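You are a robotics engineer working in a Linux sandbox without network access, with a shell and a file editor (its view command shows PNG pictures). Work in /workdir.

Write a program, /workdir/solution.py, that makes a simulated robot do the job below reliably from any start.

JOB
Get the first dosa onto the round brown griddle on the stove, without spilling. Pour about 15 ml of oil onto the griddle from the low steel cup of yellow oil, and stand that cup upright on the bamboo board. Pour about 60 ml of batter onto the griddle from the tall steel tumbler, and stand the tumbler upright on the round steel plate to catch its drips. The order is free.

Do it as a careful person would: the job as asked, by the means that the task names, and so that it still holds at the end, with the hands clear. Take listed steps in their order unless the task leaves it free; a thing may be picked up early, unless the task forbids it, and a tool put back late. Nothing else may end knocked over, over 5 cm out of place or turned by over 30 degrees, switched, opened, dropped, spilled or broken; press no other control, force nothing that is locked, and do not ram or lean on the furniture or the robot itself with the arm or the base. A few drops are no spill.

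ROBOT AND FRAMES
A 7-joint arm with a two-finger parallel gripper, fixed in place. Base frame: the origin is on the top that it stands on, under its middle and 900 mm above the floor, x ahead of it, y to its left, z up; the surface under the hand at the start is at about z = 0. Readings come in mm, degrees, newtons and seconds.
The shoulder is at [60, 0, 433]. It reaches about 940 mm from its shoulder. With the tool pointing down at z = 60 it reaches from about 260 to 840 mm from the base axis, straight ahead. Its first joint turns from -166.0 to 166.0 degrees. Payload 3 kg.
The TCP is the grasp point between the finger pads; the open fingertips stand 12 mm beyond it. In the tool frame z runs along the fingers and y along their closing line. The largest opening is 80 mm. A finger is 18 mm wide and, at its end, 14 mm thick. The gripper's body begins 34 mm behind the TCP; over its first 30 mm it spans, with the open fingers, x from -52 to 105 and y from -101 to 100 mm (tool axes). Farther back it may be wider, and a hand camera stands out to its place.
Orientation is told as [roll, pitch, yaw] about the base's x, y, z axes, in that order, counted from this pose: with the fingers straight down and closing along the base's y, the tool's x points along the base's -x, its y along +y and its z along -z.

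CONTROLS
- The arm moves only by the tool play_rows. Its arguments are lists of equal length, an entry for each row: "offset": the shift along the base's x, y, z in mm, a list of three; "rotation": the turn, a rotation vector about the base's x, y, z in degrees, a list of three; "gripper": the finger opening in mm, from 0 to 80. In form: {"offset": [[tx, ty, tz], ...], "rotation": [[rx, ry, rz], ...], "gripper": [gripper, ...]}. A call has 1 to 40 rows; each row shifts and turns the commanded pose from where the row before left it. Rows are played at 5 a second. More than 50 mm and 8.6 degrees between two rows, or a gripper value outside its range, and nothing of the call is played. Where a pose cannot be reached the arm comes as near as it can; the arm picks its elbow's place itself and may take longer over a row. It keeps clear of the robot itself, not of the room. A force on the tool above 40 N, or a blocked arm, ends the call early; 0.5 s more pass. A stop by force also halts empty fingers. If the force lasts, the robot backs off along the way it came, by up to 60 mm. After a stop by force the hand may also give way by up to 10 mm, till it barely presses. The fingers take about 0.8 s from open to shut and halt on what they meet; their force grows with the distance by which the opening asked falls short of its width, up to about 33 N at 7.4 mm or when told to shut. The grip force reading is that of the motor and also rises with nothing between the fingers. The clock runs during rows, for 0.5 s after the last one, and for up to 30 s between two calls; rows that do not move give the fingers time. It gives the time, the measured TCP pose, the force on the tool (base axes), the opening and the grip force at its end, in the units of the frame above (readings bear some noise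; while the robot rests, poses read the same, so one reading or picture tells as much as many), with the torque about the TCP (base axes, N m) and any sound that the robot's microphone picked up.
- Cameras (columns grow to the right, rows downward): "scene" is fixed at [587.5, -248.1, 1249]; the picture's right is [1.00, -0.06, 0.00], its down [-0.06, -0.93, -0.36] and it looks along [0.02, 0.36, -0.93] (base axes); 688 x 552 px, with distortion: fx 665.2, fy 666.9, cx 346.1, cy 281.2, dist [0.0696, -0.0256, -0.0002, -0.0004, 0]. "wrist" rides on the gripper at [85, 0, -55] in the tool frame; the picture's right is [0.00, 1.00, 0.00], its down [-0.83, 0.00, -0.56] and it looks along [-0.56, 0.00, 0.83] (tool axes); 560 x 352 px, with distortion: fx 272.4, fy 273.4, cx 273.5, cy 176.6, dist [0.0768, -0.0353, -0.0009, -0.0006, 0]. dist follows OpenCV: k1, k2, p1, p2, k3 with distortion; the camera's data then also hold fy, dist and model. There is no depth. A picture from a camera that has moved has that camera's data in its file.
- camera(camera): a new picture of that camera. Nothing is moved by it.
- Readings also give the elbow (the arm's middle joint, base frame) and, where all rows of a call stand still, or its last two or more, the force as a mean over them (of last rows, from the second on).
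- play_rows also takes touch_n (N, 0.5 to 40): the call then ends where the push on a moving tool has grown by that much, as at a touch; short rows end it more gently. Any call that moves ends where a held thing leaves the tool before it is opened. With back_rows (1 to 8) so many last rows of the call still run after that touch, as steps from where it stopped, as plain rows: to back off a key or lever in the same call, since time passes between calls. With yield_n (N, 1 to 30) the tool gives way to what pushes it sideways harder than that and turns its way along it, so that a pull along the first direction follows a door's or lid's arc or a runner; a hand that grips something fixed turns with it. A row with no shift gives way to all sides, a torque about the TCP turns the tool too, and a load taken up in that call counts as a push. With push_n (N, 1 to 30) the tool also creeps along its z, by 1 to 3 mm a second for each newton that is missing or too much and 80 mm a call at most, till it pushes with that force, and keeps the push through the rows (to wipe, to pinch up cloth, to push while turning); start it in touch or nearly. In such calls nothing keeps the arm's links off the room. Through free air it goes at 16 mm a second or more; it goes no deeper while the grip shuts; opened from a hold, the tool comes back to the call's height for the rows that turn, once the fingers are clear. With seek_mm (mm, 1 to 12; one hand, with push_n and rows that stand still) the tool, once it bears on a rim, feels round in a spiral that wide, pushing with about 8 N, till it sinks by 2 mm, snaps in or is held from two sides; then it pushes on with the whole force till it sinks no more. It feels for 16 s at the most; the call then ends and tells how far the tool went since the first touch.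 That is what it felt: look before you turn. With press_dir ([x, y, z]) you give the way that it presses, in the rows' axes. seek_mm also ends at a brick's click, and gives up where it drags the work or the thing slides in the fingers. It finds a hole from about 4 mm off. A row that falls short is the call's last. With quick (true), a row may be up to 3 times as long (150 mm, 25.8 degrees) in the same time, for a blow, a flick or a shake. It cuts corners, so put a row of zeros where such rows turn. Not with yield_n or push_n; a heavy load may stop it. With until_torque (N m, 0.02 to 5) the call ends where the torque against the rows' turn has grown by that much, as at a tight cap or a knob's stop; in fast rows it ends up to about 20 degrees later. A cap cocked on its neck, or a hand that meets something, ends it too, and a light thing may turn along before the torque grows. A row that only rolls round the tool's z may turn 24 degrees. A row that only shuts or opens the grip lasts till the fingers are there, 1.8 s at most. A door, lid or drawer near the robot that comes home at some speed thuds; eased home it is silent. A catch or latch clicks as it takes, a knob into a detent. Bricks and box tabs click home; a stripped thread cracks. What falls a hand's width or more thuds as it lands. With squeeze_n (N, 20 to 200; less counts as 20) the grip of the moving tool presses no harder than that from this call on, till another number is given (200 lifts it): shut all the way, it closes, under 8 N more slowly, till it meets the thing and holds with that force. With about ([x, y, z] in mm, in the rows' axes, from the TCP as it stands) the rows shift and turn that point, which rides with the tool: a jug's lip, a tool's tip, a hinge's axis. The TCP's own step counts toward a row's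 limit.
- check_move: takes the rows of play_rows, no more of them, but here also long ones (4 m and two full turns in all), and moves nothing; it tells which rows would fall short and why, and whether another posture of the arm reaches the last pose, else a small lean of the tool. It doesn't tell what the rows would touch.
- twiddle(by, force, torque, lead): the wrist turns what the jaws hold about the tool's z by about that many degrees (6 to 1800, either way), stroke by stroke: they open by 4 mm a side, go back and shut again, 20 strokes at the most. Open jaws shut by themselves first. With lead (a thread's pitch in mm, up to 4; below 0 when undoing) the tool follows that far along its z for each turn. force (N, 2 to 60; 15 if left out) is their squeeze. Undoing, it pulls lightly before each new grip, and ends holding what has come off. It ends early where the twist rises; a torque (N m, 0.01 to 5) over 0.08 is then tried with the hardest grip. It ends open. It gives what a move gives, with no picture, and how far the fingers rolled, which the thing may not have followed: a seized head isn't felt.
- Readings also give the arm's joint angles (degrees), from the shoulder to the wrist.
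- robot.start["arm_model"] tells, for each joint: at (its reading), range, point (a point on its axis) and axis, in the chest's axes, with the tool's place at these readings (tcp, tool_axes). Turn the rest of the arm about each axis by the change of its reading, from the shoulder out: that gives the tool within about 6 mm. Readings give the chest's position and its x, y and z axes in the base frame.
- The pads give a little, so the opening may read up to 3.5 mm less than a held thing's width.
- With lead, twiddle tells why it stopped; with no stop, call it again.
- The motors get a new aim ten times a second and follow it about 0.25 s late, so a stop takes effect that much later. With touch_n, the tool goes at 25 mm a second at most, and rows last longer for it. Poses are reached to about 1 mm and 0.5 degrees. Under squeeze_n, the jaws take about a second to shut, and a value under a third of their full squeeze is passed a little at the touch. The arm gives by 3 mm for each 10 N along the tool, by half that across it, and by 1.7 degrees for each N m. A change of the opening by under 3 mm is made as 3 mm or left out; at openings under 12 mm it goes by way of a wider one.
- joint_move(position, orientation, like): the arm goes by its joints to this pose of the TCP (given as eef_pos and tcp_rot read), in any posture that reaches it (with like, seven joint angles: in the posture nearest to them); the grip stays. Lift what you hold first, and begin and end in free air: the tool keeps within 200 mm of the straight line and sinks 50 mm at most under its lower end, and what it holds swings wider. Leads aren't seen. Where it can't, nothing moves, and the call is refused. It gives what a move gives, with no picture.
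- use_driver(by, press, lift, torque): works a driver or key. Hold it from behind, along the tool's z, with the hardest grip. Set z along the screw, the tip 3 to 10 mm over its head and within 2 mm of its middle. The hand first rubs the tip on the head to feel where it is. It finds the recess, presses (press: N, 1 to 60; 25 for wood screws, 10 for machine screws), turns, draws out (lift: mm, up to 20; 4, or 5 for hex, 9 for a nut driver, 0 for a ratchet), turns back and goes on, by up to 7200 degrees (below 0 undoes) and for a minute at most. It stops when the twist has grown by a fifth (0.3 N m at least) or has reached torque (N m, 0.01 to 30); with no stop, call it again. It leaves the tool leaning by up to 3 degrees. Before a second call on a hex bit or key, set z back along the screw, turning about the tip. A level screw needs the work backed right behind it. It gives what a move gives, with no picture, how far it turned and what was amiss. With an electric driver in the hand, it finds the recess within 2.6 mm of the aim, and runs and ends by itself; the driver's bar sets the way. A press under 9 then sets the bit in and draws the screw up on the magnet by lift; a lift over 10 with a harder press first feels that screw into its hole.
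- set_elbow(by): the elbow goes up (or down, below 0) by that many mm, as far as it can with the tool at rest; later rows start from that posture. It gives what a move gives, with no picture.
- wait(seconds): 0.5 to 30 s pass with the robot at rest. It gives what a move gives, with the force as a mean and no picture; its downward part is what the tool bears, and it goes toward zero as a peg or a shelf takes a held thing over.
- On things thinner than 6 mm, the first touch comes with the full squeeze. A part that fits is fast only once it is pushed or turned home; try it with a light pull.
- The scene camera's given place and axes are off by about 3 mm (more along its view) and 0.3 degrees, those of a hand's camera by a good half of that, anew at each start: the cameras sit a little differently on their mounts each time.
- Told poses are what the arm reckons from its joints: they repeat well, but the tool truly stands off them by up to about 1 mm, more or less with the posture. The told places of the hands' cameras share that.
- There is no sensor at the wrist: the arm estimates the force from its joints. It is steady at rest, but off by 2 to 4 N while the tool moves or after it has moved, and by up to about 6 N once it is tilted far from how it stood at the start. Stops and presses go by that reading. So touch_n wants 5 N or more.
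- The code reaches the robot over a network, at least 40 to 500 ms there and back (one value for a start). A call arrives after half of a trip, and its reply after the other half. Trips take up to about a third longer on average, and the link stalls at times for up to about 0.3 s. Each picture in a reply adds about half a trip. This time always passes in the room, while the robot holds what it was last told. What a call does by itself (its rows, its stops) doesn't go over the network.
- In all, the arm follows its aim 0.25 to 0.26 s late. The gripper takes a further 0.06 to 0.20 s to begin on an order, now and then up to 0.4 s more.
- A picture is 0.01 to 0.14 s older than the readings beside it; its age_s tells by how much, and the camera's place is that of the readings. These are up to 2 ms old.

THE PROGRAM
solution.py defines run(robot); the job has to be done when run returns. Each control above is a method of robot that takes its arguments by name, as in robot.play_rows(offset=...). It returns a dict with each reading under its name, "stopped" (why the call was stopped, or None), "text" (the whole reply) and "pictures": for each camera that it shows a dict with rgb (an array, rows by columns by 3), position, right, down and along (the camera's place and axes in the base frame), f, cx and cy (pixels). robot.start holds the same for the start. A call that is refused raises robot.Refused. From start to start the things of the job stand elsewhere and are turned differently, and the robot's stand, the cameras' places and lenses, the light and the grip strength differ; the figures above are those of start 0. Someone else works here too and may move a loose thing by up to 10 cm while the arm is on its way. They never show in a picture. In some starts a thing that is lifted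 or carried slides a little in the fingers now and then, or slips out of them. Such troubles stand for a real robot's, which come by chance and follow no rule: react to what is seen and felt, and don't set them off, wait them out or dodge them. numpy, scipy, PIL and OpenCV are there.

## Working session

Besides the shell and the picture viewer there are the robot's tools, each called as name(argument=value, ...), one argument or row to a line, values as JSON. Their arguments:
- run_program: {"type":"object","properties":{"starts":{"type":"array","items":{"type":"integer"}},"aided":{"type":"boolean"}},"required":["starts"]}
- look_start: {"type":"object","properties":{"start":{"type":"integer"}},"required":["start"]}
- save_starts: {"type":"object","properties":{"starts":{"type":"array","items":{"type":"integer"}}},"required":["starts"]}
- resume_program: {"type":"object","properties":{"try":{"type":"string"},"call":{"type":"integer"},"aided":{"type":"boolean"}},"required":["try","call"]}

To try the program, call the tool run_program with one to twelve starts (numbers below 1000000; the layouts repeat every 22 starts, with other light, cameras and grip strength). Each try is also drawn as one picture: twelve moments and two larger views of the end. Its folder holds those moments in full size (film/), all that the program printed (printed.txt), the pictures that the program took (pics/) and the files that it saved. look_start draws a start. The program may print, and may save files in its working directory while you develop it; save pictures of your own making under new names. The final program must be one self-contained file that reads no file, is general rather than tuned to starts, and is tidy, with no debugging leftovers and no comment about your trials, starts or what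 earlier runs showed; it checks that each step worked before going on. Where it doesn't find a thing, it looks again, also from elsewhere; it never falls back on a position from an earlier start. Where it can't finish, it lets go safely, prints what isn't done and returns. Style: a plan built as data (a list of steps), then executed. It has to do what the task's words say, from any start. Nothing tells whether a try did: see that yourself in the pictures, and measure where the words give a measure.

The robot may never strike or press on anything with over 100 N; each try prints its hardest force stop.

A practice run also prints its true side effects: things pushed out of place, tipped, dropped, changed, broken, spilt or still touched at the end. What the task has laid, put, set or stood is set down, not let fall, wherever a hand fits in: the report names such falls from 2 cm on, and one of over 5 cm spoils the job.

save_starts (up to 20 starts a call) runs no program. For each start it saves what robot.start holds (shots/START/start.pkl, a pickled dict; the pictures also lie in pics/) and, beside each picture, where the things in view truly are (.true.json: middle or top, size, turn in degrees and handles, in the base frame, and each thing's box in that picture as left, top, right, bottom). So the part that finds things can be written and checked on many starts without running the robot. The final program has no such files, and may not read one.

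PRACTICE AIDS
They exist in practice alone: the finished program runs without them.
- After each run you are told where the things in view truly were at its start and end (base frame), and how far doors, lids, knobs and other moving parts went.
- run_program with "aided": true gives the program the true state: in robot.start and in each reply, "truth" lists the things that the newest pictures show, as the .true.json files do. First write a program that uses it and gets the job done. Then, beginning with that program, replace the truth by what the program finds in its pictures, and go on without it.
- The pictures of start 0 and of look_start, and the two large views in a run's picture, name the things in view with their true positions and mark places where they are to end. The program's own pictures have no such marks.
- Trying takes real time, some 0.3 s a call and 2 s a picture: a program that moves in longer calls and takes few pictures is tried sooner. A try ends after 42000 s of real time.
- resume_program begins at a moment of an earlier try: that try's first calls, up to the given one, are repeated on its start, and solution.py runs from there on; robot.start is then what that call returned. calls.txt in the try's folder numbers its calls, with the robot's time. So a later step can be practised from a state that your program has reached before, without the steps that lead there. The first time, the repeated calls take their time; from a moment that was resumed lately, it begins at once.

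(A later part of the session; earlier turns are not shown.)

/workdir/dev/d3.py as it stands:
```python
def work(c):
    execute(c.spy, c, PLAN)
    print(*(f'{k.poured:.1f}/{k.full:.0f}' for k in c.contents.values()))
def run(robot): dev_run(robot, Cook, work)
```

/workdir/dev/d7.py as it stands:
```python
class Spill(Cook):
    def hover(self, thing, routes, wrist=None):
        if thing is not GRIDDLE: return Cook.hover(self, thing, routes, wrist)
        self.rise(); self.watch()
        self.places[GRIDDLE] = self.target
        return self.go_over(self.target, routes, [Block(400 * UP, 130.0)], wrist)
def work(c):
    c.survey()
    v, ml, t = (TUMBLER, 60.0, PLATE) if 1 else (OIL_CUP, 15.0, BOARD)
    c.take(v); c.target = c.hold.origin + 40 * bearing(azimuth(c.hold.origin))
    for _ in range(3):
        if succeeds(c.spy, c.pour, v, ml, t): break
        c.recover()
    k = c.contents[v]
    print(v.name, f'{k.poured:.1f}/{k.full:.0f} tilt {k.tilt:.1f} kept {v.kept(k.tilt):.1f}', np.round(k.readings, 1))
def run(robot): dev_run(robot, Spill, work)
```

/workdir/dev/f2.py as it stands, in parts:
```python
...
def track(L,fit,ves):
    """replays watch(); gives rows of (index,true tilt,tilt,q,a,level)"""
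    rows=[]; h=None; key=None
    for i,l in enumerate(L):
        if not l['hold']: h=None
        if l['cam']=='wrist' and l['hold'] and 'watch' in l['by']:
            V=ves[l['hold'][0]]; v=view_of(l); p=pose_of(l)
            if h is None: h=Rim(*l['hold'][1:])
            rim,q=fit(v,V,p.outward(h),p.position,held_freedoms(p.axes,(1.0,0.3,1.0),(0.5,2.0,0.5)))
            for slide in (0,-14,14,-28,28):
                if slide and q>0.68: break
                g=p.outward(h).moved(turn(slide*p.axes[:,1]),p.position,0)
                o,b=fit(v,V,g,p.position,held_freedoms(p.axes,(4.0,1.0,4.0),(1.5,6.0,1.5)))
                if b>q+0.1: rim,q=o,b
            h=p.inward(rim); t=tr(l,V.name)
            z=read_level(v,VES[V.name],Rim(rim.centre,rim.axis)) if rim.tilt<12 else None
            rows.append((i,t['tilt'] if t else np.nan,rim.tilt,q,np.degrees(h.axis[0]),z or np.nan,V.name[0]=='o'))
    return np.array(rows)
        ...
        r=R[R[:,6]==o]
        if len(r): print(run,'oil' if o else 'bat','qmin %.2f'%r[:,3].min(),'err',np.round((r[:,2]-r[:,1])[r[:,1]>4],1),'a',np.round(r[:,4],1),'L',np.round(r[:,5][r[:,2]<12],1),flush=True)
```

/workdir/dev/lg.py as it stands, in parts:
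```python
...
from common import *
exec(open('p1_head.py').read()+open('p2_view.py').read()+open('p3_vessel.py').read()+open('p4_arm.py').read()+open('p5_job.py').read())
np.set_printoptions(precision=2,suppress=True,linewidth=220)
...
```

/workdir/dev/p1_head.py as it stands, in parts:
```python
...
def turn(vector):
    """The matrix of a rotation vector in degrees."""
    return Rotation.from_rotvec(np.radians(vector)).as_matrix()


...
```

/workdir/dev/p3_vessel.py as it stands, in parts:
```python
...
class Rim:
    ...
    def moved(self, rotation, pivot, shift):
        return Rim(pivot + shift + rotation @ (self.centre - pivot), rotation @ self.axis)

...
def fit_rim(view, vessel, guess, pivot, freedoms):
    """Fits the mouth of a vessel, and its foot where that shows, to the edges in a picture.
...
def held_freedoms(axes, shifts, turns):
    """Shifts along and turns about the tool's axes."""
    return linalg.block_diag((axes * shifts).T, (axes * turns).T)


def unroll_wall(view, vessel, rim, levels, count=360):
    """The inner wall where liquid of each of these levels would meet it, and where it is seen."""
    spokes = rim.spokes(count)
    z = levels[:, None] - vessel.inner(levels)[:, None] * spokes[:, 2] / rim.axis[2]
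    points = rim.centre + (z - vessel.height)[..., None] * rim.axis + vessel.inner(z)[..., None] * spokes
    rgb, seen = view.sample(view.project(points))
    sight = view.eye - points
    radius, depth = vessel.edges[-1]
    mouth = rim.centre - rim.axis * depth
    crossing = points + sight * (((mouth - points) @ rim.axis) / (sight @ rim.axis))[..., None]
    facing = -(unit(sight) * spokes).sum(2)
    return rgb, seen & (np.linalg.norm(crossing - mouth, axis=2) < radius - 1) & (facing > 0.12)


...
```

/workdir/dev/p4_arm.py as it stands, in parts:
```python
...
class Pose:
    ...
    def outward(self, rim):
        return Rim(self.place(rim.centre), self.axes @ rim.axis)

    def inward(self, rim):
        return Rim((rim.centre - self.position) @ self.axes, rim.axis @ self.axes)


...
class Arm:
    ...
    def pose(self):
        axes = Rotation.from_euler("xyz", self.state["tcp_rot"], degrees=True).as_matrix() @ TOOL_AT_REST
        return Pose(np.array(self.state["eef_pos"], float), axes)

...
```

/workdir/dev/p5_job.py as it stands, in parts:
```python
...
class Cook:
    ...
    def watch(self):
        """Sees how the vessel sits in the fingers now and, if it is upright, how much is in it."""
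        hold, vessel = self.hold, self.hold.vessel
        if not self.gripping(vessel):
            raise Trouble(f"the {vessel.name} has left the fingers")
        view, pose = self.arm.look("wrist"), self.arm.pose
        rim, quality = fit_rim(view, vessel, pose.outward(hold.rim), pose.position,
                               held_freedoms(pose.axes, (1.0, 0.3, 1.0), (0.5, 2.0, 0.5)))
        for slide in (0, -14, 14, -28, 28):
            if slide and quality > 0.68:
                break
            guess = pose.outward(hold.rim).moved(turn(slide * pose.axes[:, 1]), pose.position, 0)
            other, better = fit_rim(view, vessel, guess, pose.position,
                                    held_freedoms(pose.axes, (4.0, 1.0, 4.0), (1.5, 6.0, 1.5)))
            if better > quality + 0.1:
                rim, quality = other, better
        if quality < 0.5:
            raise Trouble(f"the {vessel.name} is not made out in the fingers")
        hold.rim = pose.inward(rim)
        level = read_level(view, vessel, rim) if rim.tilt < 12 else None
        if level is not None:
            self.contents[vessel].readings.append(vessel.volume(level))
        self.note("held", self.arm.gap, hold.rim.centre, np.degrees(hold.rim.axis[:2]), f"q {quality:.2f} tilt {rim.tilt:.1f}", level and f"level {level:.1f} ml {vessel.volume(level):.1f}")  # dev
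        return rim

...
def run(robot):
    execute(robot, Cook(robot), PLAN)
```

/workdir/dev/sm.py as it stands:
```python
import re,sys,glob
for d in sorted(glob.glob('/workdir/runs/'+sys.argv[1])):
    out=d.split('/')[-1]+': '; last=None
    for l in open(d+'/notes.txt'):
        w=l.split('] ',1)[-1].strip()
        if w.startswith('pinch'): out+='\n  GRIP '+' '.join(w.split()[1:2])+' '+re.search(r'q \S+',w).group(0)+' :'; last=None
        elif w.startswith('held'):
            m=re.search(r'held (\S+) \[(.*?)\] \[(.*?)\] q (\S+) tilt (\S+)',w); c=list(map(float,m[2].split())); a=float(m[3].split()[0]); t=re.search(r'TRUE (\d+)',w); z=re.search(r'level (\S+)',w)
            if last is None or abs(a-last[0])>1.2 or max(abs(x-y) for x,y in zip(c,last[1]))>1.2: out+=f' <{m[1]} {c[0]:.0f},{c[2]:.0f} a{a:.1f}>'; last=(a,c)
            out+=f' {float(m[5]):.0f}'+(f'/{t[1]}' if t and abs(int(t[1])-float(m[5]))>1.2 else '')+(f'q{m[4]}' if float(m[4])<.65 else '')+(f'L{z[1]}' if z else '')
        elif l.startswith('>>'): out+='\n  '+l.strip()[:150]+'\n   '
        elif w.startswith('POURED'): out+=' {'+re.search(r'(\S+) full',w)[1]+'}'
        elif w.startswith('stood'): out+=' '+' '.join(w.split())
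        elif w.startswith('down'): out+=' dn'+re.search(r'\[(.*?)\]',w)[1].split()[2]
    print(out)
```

```bash
cd /workdir/dev; python - <<'E'
def sub(path,old,new):
    s=open(path).read(); assert old in s,(path,old); open(path,'w').write(s.replace(old,new,1))
# move the in-hand search into a function of its own
sub('p3_vessel.py','''def unroll_wall(''','''def fit_held(view, vessel, last, pose):
    """Fits a held vessel: as it last sat in the fingers, unless it clearly has slid or swung."""
    rim, quality = fit_rim(view, vessel, last, pose.position, held_freedoms(pose.axes, (0.7, 0.3, 0.7), (0.4, 0.7, 0.4)))
    needed = quality + 0.1
    for swing in (0, -12, 12, -24, 24):
        if abs(swing) > 20 and quality > 0.7:
            break
        other, better = fit_rim(view, vessel, last.moved(turn(swing * pose.axes[:, 1]), pose.position, 0),
                                pose.position, held_freedoms(pose.axes, (4.0, 1.0, 4.0), (1.5, 6.0, 1.5)))
        if better > needed:
            rim, quality, needed = other, better, better + 0.03
    return rim, quality


def unroll_wall(''')
s=open('p5_job.py').read()
a=s.index('        rim, quality = fit_rim(view, vessel, pose.outward(hold.rim), pose.position,'); b=s.index('        if quality < 0.5:')
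s=s[:a]+'        rim, quality = fit_held(view, vessel, pose.outward(hold.rim), pose)\n'+s[b:]
open('p5_job.py','w').write(s)
s=open('f2.py').read()
a=s.index('            rim,q=fit(v,V,p.outward(h)'); b=s.index('            h=p.inward(rim)')
s=s[:a]+'            rim,q=fit_held(v,V,p.outward(h),p)\n'+s[b:]
s=s.replace("""'err',np.round((r[:,2]-r[:,1])[r[:,1]>4],1),'a',np.round(r[:,4],1),'L',np.round(r[:,5][r[:,2]<12],1)""","""'err %.1f %.1f'%((r[:,2]-r[:,1]).min(),(r[:,2]-r[:,1]).max()),'a',np.round(r[:,4],1) if np.ptp(r[:,4])>1.2 else '%.1f'%np.ptp(r[:,4]),'L',np.round(r[:,5][r[:,2]<12],1) if run[:3] in('021','022') else '%.1f'%np.ptp(r[:,5][r[:,2]<12])""")
open('f2.py','w').write(s)
E
time (python f2.py '02[12]*' > /tmp/a.txt &  python f2.py '020*' > /tmp/b.txt;  python f2.py '018_start1*' >> /tmp/b.txt; wait); cat /tmp/a.txt /tmp/b.txt | tr -s ' '
```

```text
021_start0 bat qmin 0.97 err -0.9 1.1 a [23.5 23.8 14.6 14.6 14.5 14.5 14.9] L [42.7 42.5 42.6 42.2 42.6 42.6 42.6]
021_start1 bat qmin 1.15 err 0.4 1.3 a 0.4 L [40.8 41. 41. 41.2 25.4 25.4 17. 17.4]
021_start13 bat qmin 1.12 err 0.3 1.0 a 0.2 L [40. 40. 40.4 40.2 24.8 24. 16.2 16.4]
021_start17 oil qmin 0.75 err 0.2 0.4 a 0.2 L [19.2 19.8 19. ]
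021_start2 oil qmin 0.87 err 0.1 1.3 a 0.8 L [15.8 15.6 15.6 15.4 12.6 12.8 10.8 11.1]
021_start21 oil qmin 0.79 err -0.9 0.2 a 0.6 L [15. 15. 15.1 14.9 12.2 12.4 10.8 10.8]
021_start3 oil qmin 0.89 err -0.1 0.9 a 0.5 L [15.2 15.4 15. 15. 12.2 12.2 10.2 10.2]
021_start39 oil qmin 0.81 err 0.6 0.6 a 0.1 L [19.6 19.6 19.4]
021_start6 bat qmin 1.07 err -0.8 0.7 a 0.3 L [44. 44. 44.2 44. 29. 29. 22.2 22.2]
021_start7 oil qmin 0.90 err 0.1 0.2 a 0.2 L [15.2 15.4 15.2]
021_start8 oil qmin 0.75 err -1.3 0.2 a 0.0 L [16.9 16.7 17.8]
021_start9 bat qmin 1.25 err -0.3 1.1 a 0.4 L [45.2 45.2 45.2 45.4 31.8 31.6 24. 23.8]
022_start0 bat qmin 1.00 err -0.8 1.2 a [23.7 23.8 16.6 16.7 16.6 16.4 16.6 16.4 16.4 16.4 16.4 16.3] L [42.6 42.9 42.6 42.4 21.2 21. 14. 13.6]
022_start17 bat qmin 0.96 err -0.5 1.2 a [22.4 21.9 23.2 23.8 23.8 23.8 23.8 23.8 23.7 23.7 23.6 23.7] L [38.2 38.8 37.1 36.4 16.4 16.6 11.4 11. ]
022_start19 bat qmin 1.17 err -0.7 1.0 a 0.4 L [46.8 47. 47.2 47. 30.2 30.2 21.2 20.8]
022_start2 bat qmin 0.98 err -0.7 1.4 a 0.3 L [36. 35.8 35.4 35.6 13.8 14. 7.8 7.4]
022_start20 bat qmin 1.09 err -0.6 1.0 a 0.5 L [45. 45.2 45.6 45.2 27. 26.8 15.6 15.6]
022_start3 bat qmin 1.03 err -0.8 1.0 a 0.8 L [46.4 46.6 46.6 46.8 28.8 28.8 21.4 21. ]
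022_start32 bat qmin 1.18 err 0.2 1.1 a 0.4 L [43.4 43.4 43.4 43.4 24.4 24.8 17.6 17.6]
022_start34 bat qmin 1.13 err -2.4 1.0 a [23.6 23.7 23.8 23.8 23.8 23.8 23.7 20.7 23.6 23.6 23.5 22.9] L [38.2 38. 37.4 37.6 17.4 23.5 12.8 14. ]
022_start39 bat qmin 1.08 err -0.7 0.8 a 0.5 L [43.8 44. 43.8 43.6 26.2 26.2 20.2 20. ]
022_start7 bat qmin 1.11 err -0.2 0.9 a 0.5 L [37. 37. 37. 36.7 15.4 15.6 9. 8.8]
020_start17 bat qmin 0.93 err -0.8 0.9 a 0.7 L 1.2
020_start17 oil qmin 0.76 err -0.6 0.8 a [23.7 23.7 23.5 23.3 23.3 23.5 15.5 15.6 15.6 15.9 15.9 15.7 15.6] L 0.6
020_start21 bat qmin 0.95 err -1.3 0.9 a [24.2 24.2 24.1 24.2 24.4 24.1 22.7 22.7 23.7 24.1 24.1 23.8 24.1] L 2.4
020_start21 oil qmin 0.81 err -0.5 1.0 a [23.3 23.3 23.3 23.5 23.5 23.5 15.1 15. 15.4 15.6 15.6 15.5 15.3] L 0.5
020_start29 bat qmin 0.95 err -1.1 1.3 a 0.9 L 1.6
020_start29 oil qmin 0.70 err -0.7 0.9 a [23.5 23.4 23.5 23.4 23.3 23.2 23.3 23.3 23.2 23.2 23.3 15.4 15.3 0.5 0.6 0.6 0.6 0.2] L 0.7
020_start30 bat qmin 1.00 err -0.6 0.9 a 0.4 L 2.6
020_start30 oil qmin 0.72 err -0.7 0.9 a [23. 22.9 22.9 22.8 23. 15.2 14.9 15.3 15.6 15.6 15.4 15.3] L 0.6
020_start34 bat qmin 1.08 err 0.2 0.9 a [23.7 23.8 23.7 23.6 23.8 23.8 22.7 23.9 24. 24. 24. 24.1 24.1] L 1.8
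020_start34 oil qmin 0.80 err 0.0 1.3 a [23. 23. 22.9 22.7 22.8 23.2 15. 14.9 15. 15.2 15.3 15. 15.1 15. ] L 0.6
020_start39 bat qmin 0.95 err -1.2 0.9 a 0.9 L 1.8
018_start1 bat qmin 1.00 err -0.8 1.2 a 0.2 L 0.6
018_start1 oil qmin 0.91 err -0.4 1.6 a 0.7 L 0.4
018_start10 bat qmin 0.99 err -0.8 1.0 a 0.5 L 0.8
018_start10 oil qmin 0.72 err -0.8 0.6 a 0.8 L 0.2
018_start11 bat qmin 0.94 err -0.8 1.5 a [22. 22. 23.8 24.1 24. 24. 24. 24. 23.9 23.9] L 2.8
018_start11 oil qmin 0.86 err -0.2 1.4 a 0.4 L 0.4
018_start12 bat qmin 1.03 err -0.7 0.8 a 0.2 L 0.8
018_start12 oil qmin 0.76 err -0.3 0.6 a 0.2 L 0.3
018_start14 bat qmin 1.05 err -0.8 1.0 a 0.2 L 1.0
018_start14 oil qmin 0.86 err -0.4 1.0 a 0.5 L 0.4
real	4m7.191s
user	8m6.397s
sys	0m3.613s
```

```bash
cd /workdir/dev; sed -i "s/if 1 else/if np.hypot(*c.places[THINGS[OIL_CUP]][:2]) > 800 else/" d7.py; ./mk.sh p1_head.py p2_view.py p3_vessel.py p4_arm.py p5_job.py d_log.py d7.py
```

```text
(no output)
```

run_program(
  starts=[20,2,39,6,29,42,0,5,9,19],
  aided=true,
)

```text
start 20: the program ran to its end; ended at 88 s after 41 calls; force stops 0; side effects: spilled 61 ml or g; steel tumbler is still touched; something was spilt; picture: runs/023_start20/film.png
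truly, at the start (base frame, mm): oil cup middle [839.0, -67.0, 22.0], turned -119.0 degrees; tawa griddle middle [874.0, 277.0, 154.0], turned -38.0 degrees; bamboo board top [290.0, 280.0, 18.0], turned 0.0 degrees; steel tumbler middle [628.0, -17.0, 49.0], turned 33.0 degrees; steel plate top [385.0, -59.0, 4.0], turned -177.0 degrees
truly, at the end (base frame, mm): oil cup middle [839.0, -67.0, 22.0], turned -119.0 degrees; tawa griddle middle [874.0, 277.0, 154.0], turned -38.0 degrees; bamboo board top [290.0, 280.0, 18.0], turned 0.0 degrees; steel tumbler middle [639.0, 36.0, 240.0], turned 36.0 degrees; steel plate top [385.0, -59.0, 4.0], turned -177.0 degrees; left stove knob middle [860.0, 154.0, 58.0], turned to 0.0 degrees (shut 0.0, open 165.0); steel ladle middle [571.0, 268.0, 16.0], turned 88.0 degrees; steel plate middle [385.0, -59.0, 11.0], turned -177.0 degrees; pan support middle [800.0, 335.0, 109.0], turned 0.0 degrees
truly, parts that move: left stove knob turns from 0 (shut) to 165 (open) degrees: 0 at the start, 0 to 0 on the way, 0 at the end
steel tumbler 61.3/115 tilt 70.8 kept 49.2 [47.4 46.9]

start 2: the program ran to its end; ended at 95 s after 41 calls; force stops 0; side effects: spilled 61 ml or g; steel tumbler is still touched; something was spilt; picture: runs/023_start2/film.png
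truly, at the start (base frame, mm): oil cup middle [817.0, 25.0, 22.0], turned -160.0 degrees; tawa griddle middle [874.0, 277.0, 154.0], turned -38.0 degrees; steel tumbler middle [743.0, -94.0, 49.0], turned 87.0 degrees; steel plate top [335.0, -39.0, 4.0], turned -102.0 degrees; bamboo board middle [290.0, 280.0, 9.0], turned 0.0 degrees; steel plate middle [335.0, -39.0, 11.0], turned -102.0 degrees
truly, at the end (base frame, mm): oil cup middle [817.0, 25.0, 22.0], turned -160.0 degrees; tawa griddle middle [874.0, 277.0, 154.0], turned -38.0 degrees; bamboo board top [290.0, 280.0, 18.0], turned 0.0 degrees; steel tumbler middle [759.0, -43.0, 240.0], turned 90.0 degrees; left stove knob middle [860.0, 154.0, 58.0], turned to 0.0 degrees (shut 0.0, open 165.0); right stove knob middle [1080.0, 154.0, 58.0], turned to 0.0 degrees (shut 0.0, open 165.0)
truly, parts that move: left stove knob turns from 0 (shut) to 165 (open) degrees: 0 at the start, 0 to 0 on the way, 0 at the end; top right drawer unit drawer slides from 0 (shut) to 475 (open) mm: 0 at the start, 0 to 0 on the way, 0 at the end; right stove knob turns from 0 (shut) to 165 (open) degrees: 0 at the start, 0 to 0 on the way, 0 at the end
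steel tumbler 60.8/88 tilt 78.2 kept 23.4 [19.8 19.5]

start 39: the program ran to its end; ended at 91 s after 41 calls; force stops 0; side effects: spilled 61 ml or g; steel tumbler is still touched; something was spilt; picture: runs/023_start39/film.png
truly, at the start (base frame, mm): oil cup middle [647.0, -561.0, 22.0], turned 175.0 degrees; tawa griddle middle [814.0, -422.0, 154.0], turned -83.0 degrees; bamboo board top [403.0, -7.0, 18.0], turned -45.0 degrees; steel tumbler middle [342.0, -371.0, 49.0], turned -7.0 degrees; steel plate top [161.0, -224.0, 4.0], turned 49.0 degrees
truly, at the end (base frame, mm): oil cup middle [647.0, -561.0, 22.0], turned 175.0 degrees; tawa griddle middle [814.0, -422.0, 154.0], turned -83.0 degrees; bamboo board top [403.0, -7.0, 18.0], turned -45.0 degrees; steel tumbler middle [390.0, -345.0, 240.0], turned -5.0 degrees; steel plate top [161.0, -224.0, 4.0], turned 49.0 degrees; steel plate middle [161.0, -224.0, 11.0], turned 49.0 degrees; steel ladle middle [593.0, -214.0, 16.0], turned 43.0 degrees; left stove knob middle [717.0, -499.0, 58.0], turned to 0.0 degrees (shut 0.0, open 165.0); bamboo board middle [403.0, -7.0, 9.0], turned -45.0 degrees
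truly, parts that move: left stove knob turns from 0 (shut) to 165 (open) degrees: 0 at the start, 0 to 0 on the way, 0 at the end; top right drawer unit drawer slides from 0 (shut) to 475 (open) mm: 0 at the start, 0 to 0 on the way, 0 at the end
steel tumbler 61.5/111 tilt 72.2 kept 44.0 [42.2 42.2]

start 6: the program ran to its end; ended at 91 s after 41 calls; force stops 0; side effects: spilled 61 ml or g; steel tumbler is still touched; something was spilt; picture: runs/023_start6/film.png
truly, at the start (base frame, mm): oil cup middle [863.0, 33.0, 22.0], turned 0.0 degrees; tawa griddle middle [874.0, 277.0, 154.0], turned -38.0 degrees; bamboo board top [290.0, 280.0, 18.0], turned 0.0 degrees; steel tumbler middle [615.0, -12.0, 49.0], turned 144.0 degrees; steel plate top [380.0, -10.0, 4.0], turned 0.0 degrees; bamboo board middle [290.0, 280.0, 9.0], turned 0.0 degrees
truly, at the end (base frame, mm): oil cup middle [863.0, 33.0, 22.0], turned 0.0 degrees; tawa griddle middle [874.0, 277.0, 154.0], turned -38.0 degrees; bamboo board top [290.0, 280.0, 18.0], turned 0.0 degrees; steel tumbler middle [625.0, 40.0, 240.0], turned 146.0 degrees; steel plate top [380.0, -10.0, 4.0], turned 0.0 degrees; left stove knob middle [860.0, 154.0, 58.0], turned to 0.0 degrees (shut 0.0, open 165.0); steel plate middle [380.0, -10.0, 11.0], turned 0.0 degrees; steel ladle middle [571.0, 268.0, 16.0], turned 88.0 degrees; pan support middle [800.0, 335.0, 109.0], turned 0.0 degrees; top right drawer unit drawer middle [800.0, 93.0, -120.0], slid to 0.0 (shut 0.0, open 475.0)
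truly, parts that move: left stove knob turns from 0 (shut) to 165 (open) degrees: 0 at the start, 0 to 0 on the way, 0 at the end; top right drawer unit drawer slides from 0 (shut) to 475 (open) mm: 0 at the start, 0 to 0 on the way, 0 at the end
steel tumbler 61.4/112 tilt 71.9 kept 44.8 [44.2 43.7]

start 29: the program ran to its end; ended at 90 s after 41 calls; force stops 0; side effects: spilled 58 ml or g; steel tumbler is still touched; something was spilt; picture: runs/023_start29/film.png
truly, at the start (base frame, mm): oil cup middle [880.0, 12.0, 22.0], turned -143.0 degrees; tawa griddle middle [874.0, 277.0, 154.0], turned -38.0 degrees; bamboo board top [290.0, 280.0, 18.0], turned 0.0 degrees; steel tumbler middle [714.0, -3.0, 49.0], turned -117.0 degrees; steel plate top [380.0, -10.0, 4.0], turned 0.0 degrees; bamboo board middle [290.0, 280.0, 9.0], turned 0.0 degrees; salt tin lid middle [130.0, 535.0, 56.0], turned 0.0 degrees; salt tin middle [130.0, 535.0, 25.0], turned 0.0 degrees; teaspoon middle [205.0, 540.0, 7.0], turned 85.0 degrees; red check tea towel middle [359.0, 545.0, 3.0], its own corners [[461.0, 469.0, 1.0], [462.0, 475.0, 3.0], [454.0, 473.0, 4.0], [452.0, 471.0, 7.0]], 26% lying open
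truly, at the end (base frame, mm): oil cup middle [880.0, 12.0, 22.0], turned -143.0 degrees; tawa griddle middle [874.0, 277.0, 154.0], turned -38.0 degrees; steel tumbler middle [721.0, 50.0, 240.0], turned -114.0 degrees; steel plate top [380.0, -10.0, 4.0], turned 0.0 degrees; left stove knob middle [860.0, 154.0, 58.0], turned to 0.0 degrees (shut 0.0, open 165.0); steel ladle middle [571.0, 268.0, 16.0], turned 88.0 degrees; steel plate middle [380.0, -10.0, 11.0], turned 0.0 degrees
truly, parts that move: left stove knob turns from 0 (shut) to 165 (open) degrees: 0 at the start, 0 to 0 on the way, 0 at the end; right stove knob turns from 0 (shut) to 165 (open) degrees: 0 at the start, 0 to 0 on the way, 0 at the end
steel tumbler 62.5/104 tilt 73.9 kept 37.6 [32.5 32.5]

start 42: the program ran to its end; ended at 93 s after 41 calls; force stops 0; side effects: spilled 60 ml or g; steel tumbler is still touched; something was spilt; picture: runs/023_start42/film.png
truly, at the start (base frame, mm): oil cup middle [839.0, -67.0, 22.0], turned -119.0 degrees; tawa griddle middle [874.0, 277.0, 154.0], turned -38.0 degrees; steel tumbler middle [628.0, -17.0, 49.0], turned 33.0 degrees; steel plate top [385.0, -59.0, 4.0], turned -177.0 degrees; steel ladle middle [571.0, 268.0, 16.0], turned 88.0 degrees; steel plate middle [385.0, -59.0, 11.0], turned -177.0 degrees
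truly, at the end (base frame, mm): oil cup middle [839.0, -67.0, 22.0], turned -119.0 degrees; tawa griddle middle [874.0, 277.0, 154.0], turned -38.0 degrees; bamboo board top [290.0, 280.0, 18.0], turned 0.0 degrees; steel tumbler middle [640.0, 35.0, 240.0], turned 37.0 degrees; steel plate top [385.0, -59.0, 4.0], turned -177.0 degrees; left stove knob middle [860.0, 154.0, 58.0], turned to 0.0 degrees (shut 0.0, open 165.0); steel ladle middle [571.0, 268.0, 16.0], turned 88.0 degrees; pan support middle [800.0, 335.0, 109.0], turned 0.0 degrees; steel plate middle [385.0, -59.0, 11.0], turned -177.0 degrees
truly, parts that move: left stove knob turns from 0 (shut) to 165 (open) degrees: 0 at the start, 0 to 0 on the way, 0 at the end
steel tumbler 62.0/114 tilt 71.7 kept 45.6 [46.9 47.4]

start 0: the program ran to its end; ended at 91 s after 41 calls; force stops 0; side effects: spilled 17 ml or g; oil cup is still touched; something was spilt; picture: runs/023_start0/film.png
truly, at the start (base frame, mm): oil cup middle [699.0, -78.0, 22.0], turned -16.0 degrees; tawa griddle middle [874.0, 277.0, 154.0], turned -38.0 degrees; bamboo board top [290.0, 280.0, 18.0], turned 0.0 degrees; steel tumbler middle [656.0, 56.0, 49.0], turned 112.0 degrees; steel plate top [321.0, -45.0, 4.0], turned -103.0 degrees; bamboo board middle [290.0, 280.0, 9.0], turned 0.0 degrees
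truly, at the end (base frame, mm): oil cup middle [742.0, -123.0, 213.0], turned -50.0 degrees; tawa griddle middle [874.0, 277.0, 154.0], turned -38.0 degrees; steel tumbler middle [656.0, 56.0, 49.0], turned 112.0 degrees; steel plate top [321.0, -45.0, 4.0], turned -103.0 degrees; left stove knob middle [860.0, 154.0, 58.0], turned to 0.0 degrees (shut 0.0, open 165.0)
truly, parts that move: left stove knob turns from 0 (shut) to 165 (open) degrees: 0 at the start, 0 to 0 on the way, 0 at the end; top right drawer unit drawer slides from 0 (shut) to 475 (open) mm: 0 at the start, 0 to 0 on the way, 0 at the end; second right drawer unit drawer slides from 0 (shut) to 475 (open) mm: 0 at the start, 0 to 0 on the way, 0 at the end; right stove knob turns from 0 (shut) to 165 (open) degrees: 0 at the start, 0 to 0 on the way, 0 at the end
oil cup 16.1/58 tilt 42.0 kept 42.1 [41.8 41.8]

start 5: the program ran to its end; ended at 96 s after 41 calls; force stops 0; side effects: spilled 16 ml or g; oil cup is still touched; something was spilt; picture: runs/023_start5/film.png
truly, at the start (base frame, mm): oil cup middle [601.0, 54.0, 22.0], turned -5.0 degrees; tawa griddle middle [874.0, 277.0, 154.0], turned -38.0 degrees; bamboo board top [290.0, 280.0, 18.0], turned 0.0 degrees; steel tumbler middle [696.0, -112.0, 49.0], turned -172.0 degrees; steel plate top [380.0, -10.0, 4.0], turned 0.0 degrees; bamboo board middle [290.0, 280.0, 9.0], turned 0.0 degrees; steel ladle middle [571.0, 268.0, 16.0], turned 88.0 degrees
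truly, at the end (base frame, mm): oil cup middle [603.0, 110.0, 214.0], turned -3.0 degrees; tawa griddle middle [874.0, 277.0, 154.0], turned -38.0 degrees; bamboo board top [290.0, 280.0, 18.0], turned 0.0 degrees; steel tumbler middle [696.0, -112.0, 49.0], turned -172.0 degrees; steel plate top [380.0, -10.0, 4.0], turned 0.0 degrees; steel ladle middle [571.0, 268.0, 16.0], turned 88.0 degrees; left stove knob middle [860.0, 154.0, 58.0], turned to 0.0 degrees (shut 0.0, open 165.0); pan support middle [800.0, 335.0, 109.0], turned 0.0 degrees; steel plate middle [380.0, -10.0, 11.0], turned 0.0 degrees; bamboo board middle [290.0, 280.0, 9.0], turned 0.0 degrees
truly, parts that move: left stove knob turns from 0 (shut) to 165 (open) degrees: 0 at the start, 0 to 0 on the way, 0 at the end
oil cup 16.2/47 tilt 47.4 kept 32.5 [32.  30.6]

start 9: the program ran to its end; ended at 115 s after 53 calls; force stops 0; side effects: spilled 15 ml or g; oil cup is still touched; something was spilt; picture: runs/023_start9/film.png
truly, at the start (base frame, mm): oil cup middle [776.0, -26.0, 22.0], turned 170.0 degrees; tawa griddle middle [874.0, 277.0, 154.0], turned -38.0 degrees; bamboo board top [290.0, 280.0, 18.0], turned 0.0 degrees; steel tumbler middle [642.0, -19.0, 49.0], turned 146.0 degrees; steel plate top [380.0, -10.0, 4.0], turned 0.0 degrees
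truly, at the end (base frame, mm): oil cup middle [817.0, 19.0, 213.0], turned -176.0 degrees; tawa griddle middle [874.0, 277.0, 154.0], turned -38.0 degrees; bamboo board top [290.0, 280.0, 18.0], turned 0.0 degrees; left stove knob middle [860.0, 154.0, 58.0], turned to 0.0 degrees (shut 0.0, open 165.0); pan support middle [800.0, 335.0, 109.0], turned 0.0 degrees; right stove knob middle [1080.0, 154.0, 58.0], turned to 0.0 degrees (shut 0.0, open 165.0); steel ladle middle [571.0, 268.0, 16.0], turned 88.0 degrees
truly, parts that move: left stove knob turns from 0 (shut) to 165 (open) degrees: 0 at the start, 0 to 0 on the way, 0 at the end; right stove knob turns from 0 (shut) to 165 (open) degrees: 0 at the start, 0 to 0 on the way, 0 at the end
oil cup 16.7/46 tilt 48.7 kept 30.5 [30.6 28.8]

start 19: the program ran to its end; ended at 85 s after 41 calls; force stops 0; side effects: spilled 15 ml or g; oil cup is still touched; something was spilt; picture: runs/023_start19/film.png
truly, at the start (base frame, mm): oil cup middle [780.0, 50.0, 22.0], turned -159.0 degrees; tawa griddle middle [874.0, 277.0, 154.0], turned -38.0 degrees; bamboo board top [290.0, 280.0, 18.0], turned 0.0 degrees; steel tumbler middle [604.0, 8.0, 49.0], turned 141.0 degrees; steel plate top [380.0, -10.0, 4.0], turned 0.0 degrees
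truly, at the end (base frame, mm): oil cup middle [816.0, 1.0, 214.0], turned -142.0 degrees; tawa griddle middle [874.0, 277.0, 154.0], turned -38.0 degrees; bamboo board top [290.0, 280.0, 18.0], turned 0.0 degrees; steel tumbler middle [604.0, 8.0, 49.0], turned 141.0 degrees; steel plate top [380.0, -10.0, 4.0], turned 0.0 degrees; left stove knob middle [860.0, 154.0, 58.0], turned to 0.0 degrees (shut 0.0, open 165.0); right stove knob middle [1080.0, 154.0, 58.0], turned to 0.0 degrees (shut 0.0, open 165.0); steel ladle middle [571.0, 268.0, 16.0], turned 88.0 degrees
truly, parts that move: left stove knob turns from 0 (shut) to 165 (open) degrees: 0 at the start, 0 to 0 on the way, 0 at the end; right stove knob turns from 0 (shut) to 165 (open) degrees: 0 at the start, 0 to 0 on the way, 0 at the end
oil cup 15.3/58 tilt 41.2 kept 43.6 [41.8 43.2]
```

```bash
cd /workdir/dev; python sm.py '023*' | cut -c1-300
```

```text
023_start0: 
  GRIP 73.3 q 0.93 : <73.3 5,-13 a15.5> 1L18.2 1L18.4 0L18.2 0L18.4 {0.0} 24 39 0L15.6 6L15.6 {9.7} 28 42 0L13.8 6L13.8 {16.1}
  >> oil cup 16.1/58 tilt 42.0 kept 42.1 [41.8 41.8]
   
023_start19: 
  GRIP 72.5 q 0.97 : <72.5 5,-13 a14.7> 0L18.3 0L18.3 0L17.9 0L18.3 {0.0} 24 40 0L15.0 6L15.2 {11.4} 26 41 0L13.8 6L14.2 {15.3}
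  >> oil cup 15.3/58 tilt 41.2 kept 43.6 [41.8 43.2]
   
023_start2: 
  GRIP 67.0 q 1.03 : <67.0 8,-14 a23.9> 1L35.8 1L35.8 1L35.4 0L35.6 {0.0} 58 73/72 0L16.8 6L16.8 {43.1} 63/62 78 0L9.6 6L9.4 {60.8}
  >> steel tumbler 60.8/88 tilt 78.2 kept 23.4 [19.8 19.5]
   
023_start20: 
  GRIP 66.0 q 1.24 : <66.0 8,-14 a24.1> 1L45.0 1L45.4 0L45.4 0L45.6 {0.0} 51 67 0L28.2 6L28.2 {41.8} 56 71 0L20.4 6L20.2 {61.3}
  >> steel tumbler 61.3/115 tilt 70.8 kept 49.2 [47.4 46.9]
   
023_start29: 
  GRIP 65.9 q 0.99 : <65.9 9,-15 a21.4> 2/0L42.1 2/0L42.3 <65.9 8,-14 a23.6> 1L39.8 0L40.2 {0.0} 54 69/68 0L23.4 6L23.6 {42.1} 59 74 0L14.6 6L14.6 {62.5}
  >> steel tumbler 62.5/104 tilt 73.9 kept 37.6 [32.5 32.5]
   
023_start39: 
  GRIP 66.9 q 1.22 : <66.9 8,-14 a24.1> 1L43.6 1L44.0 0L43.8 1L43.6 {0.0} 52 68 1L26.8 6L26.6 {41.4} 57 72 0L18.4 6L18.4 {61.5}
  >> steel tumbler 61.5/111 tilt 72.2 kept 44.0 [42.2 42.2]
   
023_start42: 
  GRIP 66.0 q 1.26 : <66.0 8,-14 a24.1> 1L44.6 1L45.0 1L45.0 0L45.0 {0.0} 51 66/65 0L29.8 6L29.6 {39.2} 57 72 0L20.2 6L20.4 {62.0}
  >> steel tumbler 62.0/114 tilt 71.7 kept 45.6 [46.9 47.4]
   
023_start5: 
  GRIP 73.0 q 0.98 : <73.0 5,-13 a15.2> 0L15.4 0L15.4 0L15.4 0L15.4 {0.0} 30 44 0L12.4 6L12.4 {10.6} 32 47 0L11.0 6L10.6 {16.2}
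  >> oil cup 16.2/47 tilt 47.4 kept 32.5 [32.  30.6]
   
023_start6: 
  GRIP 66.0 q 1.20 : <66.0 8,-14 a23.8> 1L44.0 1L44.2 1L44.2 0L44.0 {0.0} 52 67 0L27.4 6L27.4 {41.0} 57 72 0L19.2 6L19.0 {61.4}
  >> steel tumbler 61.4/112 tilt 71.9 kept 44.8 [44.2 43.7]
   
023_start9: 
  GRIP 72.7 q 0.97 : <72.7 2,-14 a6.8> 0L15.4 0L15.6 <72.7 2,-14 a8.4> 2/0L14.8 0/2L14.7 {0.0} 30 45/44 0L12.0 6L12.0 {10.9} 33 <72.7 2,-14 a7.0> 47 1L11.2 6L11.2 {13.7} 34 48 1L10.6 <72.5 2,-15 a8.3> 6/5L10.1 {16.7}
  >> oil cup 16.7/46 tilt 48.7 kept 30.5 [30.6 28.8]
   
```

```bash
cd /workdir/dev; ls; cat mk.sh; wc -l p*.py d_log.py d3.py; cat p1_head.py p2_view.py
```

```text
b1.py
b2.py
b3.py
b4.py
cache.py
col.py
common.py
d1.py
d2.py
d3.py
d4.py
d5.py
d6.py
d7.py
d_log.py
e1.py
e2.py
e3.py
e4.py
e5.py
e6.py
e7.py
f1.py
f2.py
gr.py
h1.py
h2.py
k1.py
k2.py
k3.py
k4.py
k5.py
k6.py
k7.py
last.sh
lg.py
lib0.py
lv.py
m1.py
mk.sh
old
p1_head.py
p2_view.py
p3_vessel.py
p4_arm.py
p5_job.py
pinch
r1.py
r2.py
r3.py
rt.py
s1.py
s2.py
scan.py
sm.py
t1.py
t2.py
t3.py
t4.py
u1.py
u2.py
v1.py
vis0.py
w1.py
w2.py
w3.py
#!/bin/sh
cd /workdir/dev; cat "$@" > ../solution.py
   59 p1_head.py
  139 p2_view.py
  226 p3_vessel.py
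  251 p4_arm.py
  466 p5_job.py
   37 d_log.py
    4 d3.py
 1182 total
"""Pours batter and oil onto the griddle and stands each vessel in its place.

A vessel is gripped from outside, under its flared rim.  The liquid in it is measured
from the line that it makes on the inner wall, and the vessel is tipped to the angle
at which it keeps all but the wanted amount.  Units: mm, degrees, ml, newtons.
"""
import itertools
from dataclasses import dataclass, field
from functools import partial

import cv2
import numpy as np
from scipy import linalg, ndimage, signal
from scipy.spatial.transform import Rotation

UP = np.array([0.0, 0.0, 1.0])


class Trouble(Exception):
    """A step did not work."""


# ---------------------------------------------------------------- geometry

def turn(vector):
    """The matrix of a rotation vector in degrees."""
    return Rotation.from_rotvec(np.radians(vector)).as_matrix()


def turn_vector(matrix):
    return np.degrees(Rotation.from_matrix(matrix).as_rotvec())


def unit(vector):
    return vector / np.linalg.norm(vector, axis=-1, keepdims=True)


def bearing(degrees):
    """The level unit vector(s) at that angle from the base's x."""
    angle = np.radians(degrees)
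    return np.stack([np.cos(angle), np.sin(angle), np.zeros_like(angle)], -1)


def azimuth(point):
    return float(np.degrees(np.arctan2(point[1], point[0])))


def at_height(point, z):
    return np.array([point[0], point[1], z], float)


def apart(a, b):
    """The level distance between two points."""
    return float(np.hypot(a[0] - b[0], a[1] - b[1]))


def ramp(value, zero, one):
    """0 at `zero`, 1 at `one` and beyond."""
    return np.clip((value - zero) / (one - zero), 0.0, 1.0)
# ---------------------------------------------------------------- pictures

def filled(mask, pixels):
    """The mask, with the hull of these pixels and a margin round it set."""
    hull = cv2.convexHull(np.round(pixels).astype(np.int32))
    return cv2.polylines(cv2.fillConvexPoly(mask, hull, 1), [hull], True, 1, 9)


class View:
    """A picture with its camera.  `hidden` masks what the robot itself covers."""

    def __init__(self, picture):
        self.rgb = np.asarray(picture["rgb"], np.float32)
        self.eye = np.array(picture["position"], float)
        self.axes = np.array([picture["right"], picture["down"], picture["along"]], float)
        self.focal = np.array([picture["f"], picture.get("fy", picture["f"])], float)
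        self.middle = np.array([picture["cx"], picture["cy"]], float)
        self.dist = np.array(picture.get("dist", np.zeros(5)), float)
        self.hidden = np.zeros(self.rgb.shape[:2], np.uint8)

    def project(self, points):
        local = (np.asarray(points, float) - self.eye) @ self.axes.T
        depth = np.maximum(local[..., 2], 1e-3)
        x, y = local[..., 0] / depth, local[..., 1] / depth
        r2 = np.minimum(x * x + y * y, 1.8)
        k1, k2, p1, p2, k3 = self.dist
        gain = 1 + r2 * (k1 + r2 * (k2 + r2 * k3))
        u = x * gain + 2 * p1 * np.clip(x * y, -2, 2) + p2 * (r2 + 2 * np.minimum(x * x, 2))
        v = y * gain + 2 * p2 * np.clip(x * y, -2, 2) + p1 * (r2 + 2 * np.minimum(y * y, 2))
        return np.clip(np.stack([u, v], -1) * self.focal + self.middle, -5000, 5000)

    def sample(self, pixels, image=None):
        """Values at a two-dimensional array of pixels, and which of them are in plain sight."""
        u, v = (np.ascontiguousarray(pixels[..., i], np.float32) for i in (0, 1))
        values = cv2.remap(self.rgb if image is None else image, u, v, cv2.INTER_LINEAR,
                           borderMode=cv2.BORDER_REPLICATE)
        hidden = cv2.remap(self.hidden, u, v, cv2.INTER_NEAREST,
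                           borderMode=cv2.BORDER_CONSTANT, borderValue=1)
        return values, hidden == 0

    def hide(self, points):
        """Masks the convex body with these corners."""
        filled(self.hidden, self.project(points))

    def roughness(self):
        """Local speckle: high on granite, low on steel, wood and tiles."""
        grey = self.rgb.mean(2)
        smooth = cv2.GaussianBlur(grey, (0, 0), 2)
        return (np.abs(grey - smooth) / (smooth + 5)).astype(np.float32)

    def granite(self):
        """The mean colour and the roughness of the counter top, which stand in for white."""
        rough = cv2.medianBlur(np.clip(self.roughness() * 500, 0, 255).astype(np.uint8), 11)
        counter = rough >= 0.7 * np.percentile(rough, 90)
        return self.rgb[counter].mean(0), max(float(np.median(rough[counter])) / 500, 1e-3)


class TopView:
    """A picture redrawn as seen from above, true to scale on the level of `centre`."""

    def __init__(self, view, granite, centre, half, step):
        white, speckle = granite
        ticks = np.arange(-half, half + step / 2, step)
        x, y = np.meshgrid(centre[0] + ticks, centre[1] + ticks)
        self.points = np.stack([x, y, np.full_like(x, centre[2])], -1)
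        self.step = step
        pixels = view.project(self.points)
        span = np.linalg.norm(view.eye - centre) / view.focal[0] / step
        rgb, self.seen = view.sample(pixels, cv2.GaussianBlur(view.rgb, (0, 0), max(0.5, 0.5 / span)))
        self.log = np.log(rgb / white + 0.02)
        soft = cv2.GaussianBlur(self.log, (0, 0), max(1.0, 0.8 * span))
        self.light = np.exp(soft.mean(2))
        self.red, self.yellow = soft[..., 0] - soft[..., 1], soft[..., 1] - soft[..., 2]
        rough = view.sample(pixels, cv2.GaussianBlur(view.roughness(), (0, 0), 2))[0]
        self.smooth = ramp(rough / speckle, 0.9, 0.45)

    def _ring(self, inner, outer):
        ticks = np.arange(-int(outer / self.step) - 1, int(outer / self.step) + 2) * self.step
        offset = ticks[None, :] + 1j * ticks[:, None]
        depth = np.minimum(np.abs(offset) - inner if inner else np.inf, outer - np.abs(offset))
        weight = np.clip(depth / self.step + 0.5, 0, 1)
        return weight / weight.sum(), np.angle(offset)

    def _average(self, values, weight, kernel):
        share = signal.fftconvolve(self.seen.astype(np.float32), weight, "same")
        return signal.fftconvolve(values * self.seen, kernel, "same").real / np.maximum(share, 0.55)

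    def mean(self, values, inner, outer):
        """The mean of `values` over a ring round each point."""
        weight, _ = self._ring(inner, outer)
        return self._average(values, weight, weight)

    def roundness(self, radius, band=2.5):
        """How well edges follow a circle round each point: 0 for clutter, 1 at best."""
        gx = cv2.Sobel(self.log, cv2.CV_32F, 1, 0) / 8
        gy = cv2.Sobel(self.log, cv2.CV_32F, 0, 1) / 8
        edges = ((gx + 1j * gy) ** 2).sum(2) / ((gx * gx + gy * gy).sum(2) + 0.003)
        weight, angle = self._ring(radius - band, radius + band)
        return self._average(edges, weight, weight * np.exp(-2j * angle))

    def rays(self, values, distances, aside):
        """`values` along a ray from the middle for each degree, shifted sideways by `aside`."""
        angles = np.arange(360.0)[:, None]
        offsets = distances[:, None] * bearing(angles) + aside * bearing(angles + 90)
        column, row, _ = np.round(offsets / self.step).astype(int).transpose(2, 0, 1) + len(values) // 2
        return (values * self.seen)[row, column]


def griddle_score(top):
    brown = ramp(top.red, 0.04, 0.11) * ramp(top.red, 0.6, 0.45) * ramp(top.yellow - top.red, 0.06, -0.02)
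    return (top.mean(brown, 0, 136) - top.mean(brown, 146, 166)) * 0.5 + top.roundness(140)


def plate_score(top):
    steel = top.smooth * ramp(top.red, -0.01, -0.05) * ramp(np.abs(top.yellow + 0.04), 0.14, 0.08)
    return top.mean(steel, 0, 98) * (top.roundness(120, 4) + top.roundness(102, 4))


def tumbler_score(top):
    grey = ramp(top.red, 0.02, -0.03) * ramp(top.red, -0.25, -0.18) * ramp(np.abs(top.yellow), 0.2, 0.12)
    dark = ramp(top.light, 1.0, 0.7)
    fill = top.mean(grey * dark, 0, 33)
    return fill * (top.roundness(37) + 0.5 * (top.mean(dark, 27, 35) - top.mean(dark, 40, 48)))


def oil_cup_score(top):
    oil = ramp(top.yellow, 0.2, 0.35) * ramp(np.abs(top.red), 0.14, 0.07)
    return top.mean(oil, 0, 26) - 2 * top.mean(oil, 42, 60)


def board_score(top):
    """Bare bamboo, far from the board's edges and easy to reach."""
    wood = (ramp(top.yellow, 0.04, 0.09) * ramp(top.yellow, 0.45, 0.35) * ramp(top.red, -0.05, -0.01)
            * ramp(top.yellow - top.red, -0.03, 0.02) * ramp(top.light, 0.6, 0.8) * top.smooth)
    wood = ramp(top.mean(wood, 0, 9), 0.4, 0.6)
    reach = np.linalg.norm(top.points[..., :2], axis=2)
    return top.mean(wood, 0, 140) - top.mean(1 - wood, 0, 60) - np.abs(reach - 480) / 3000
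```

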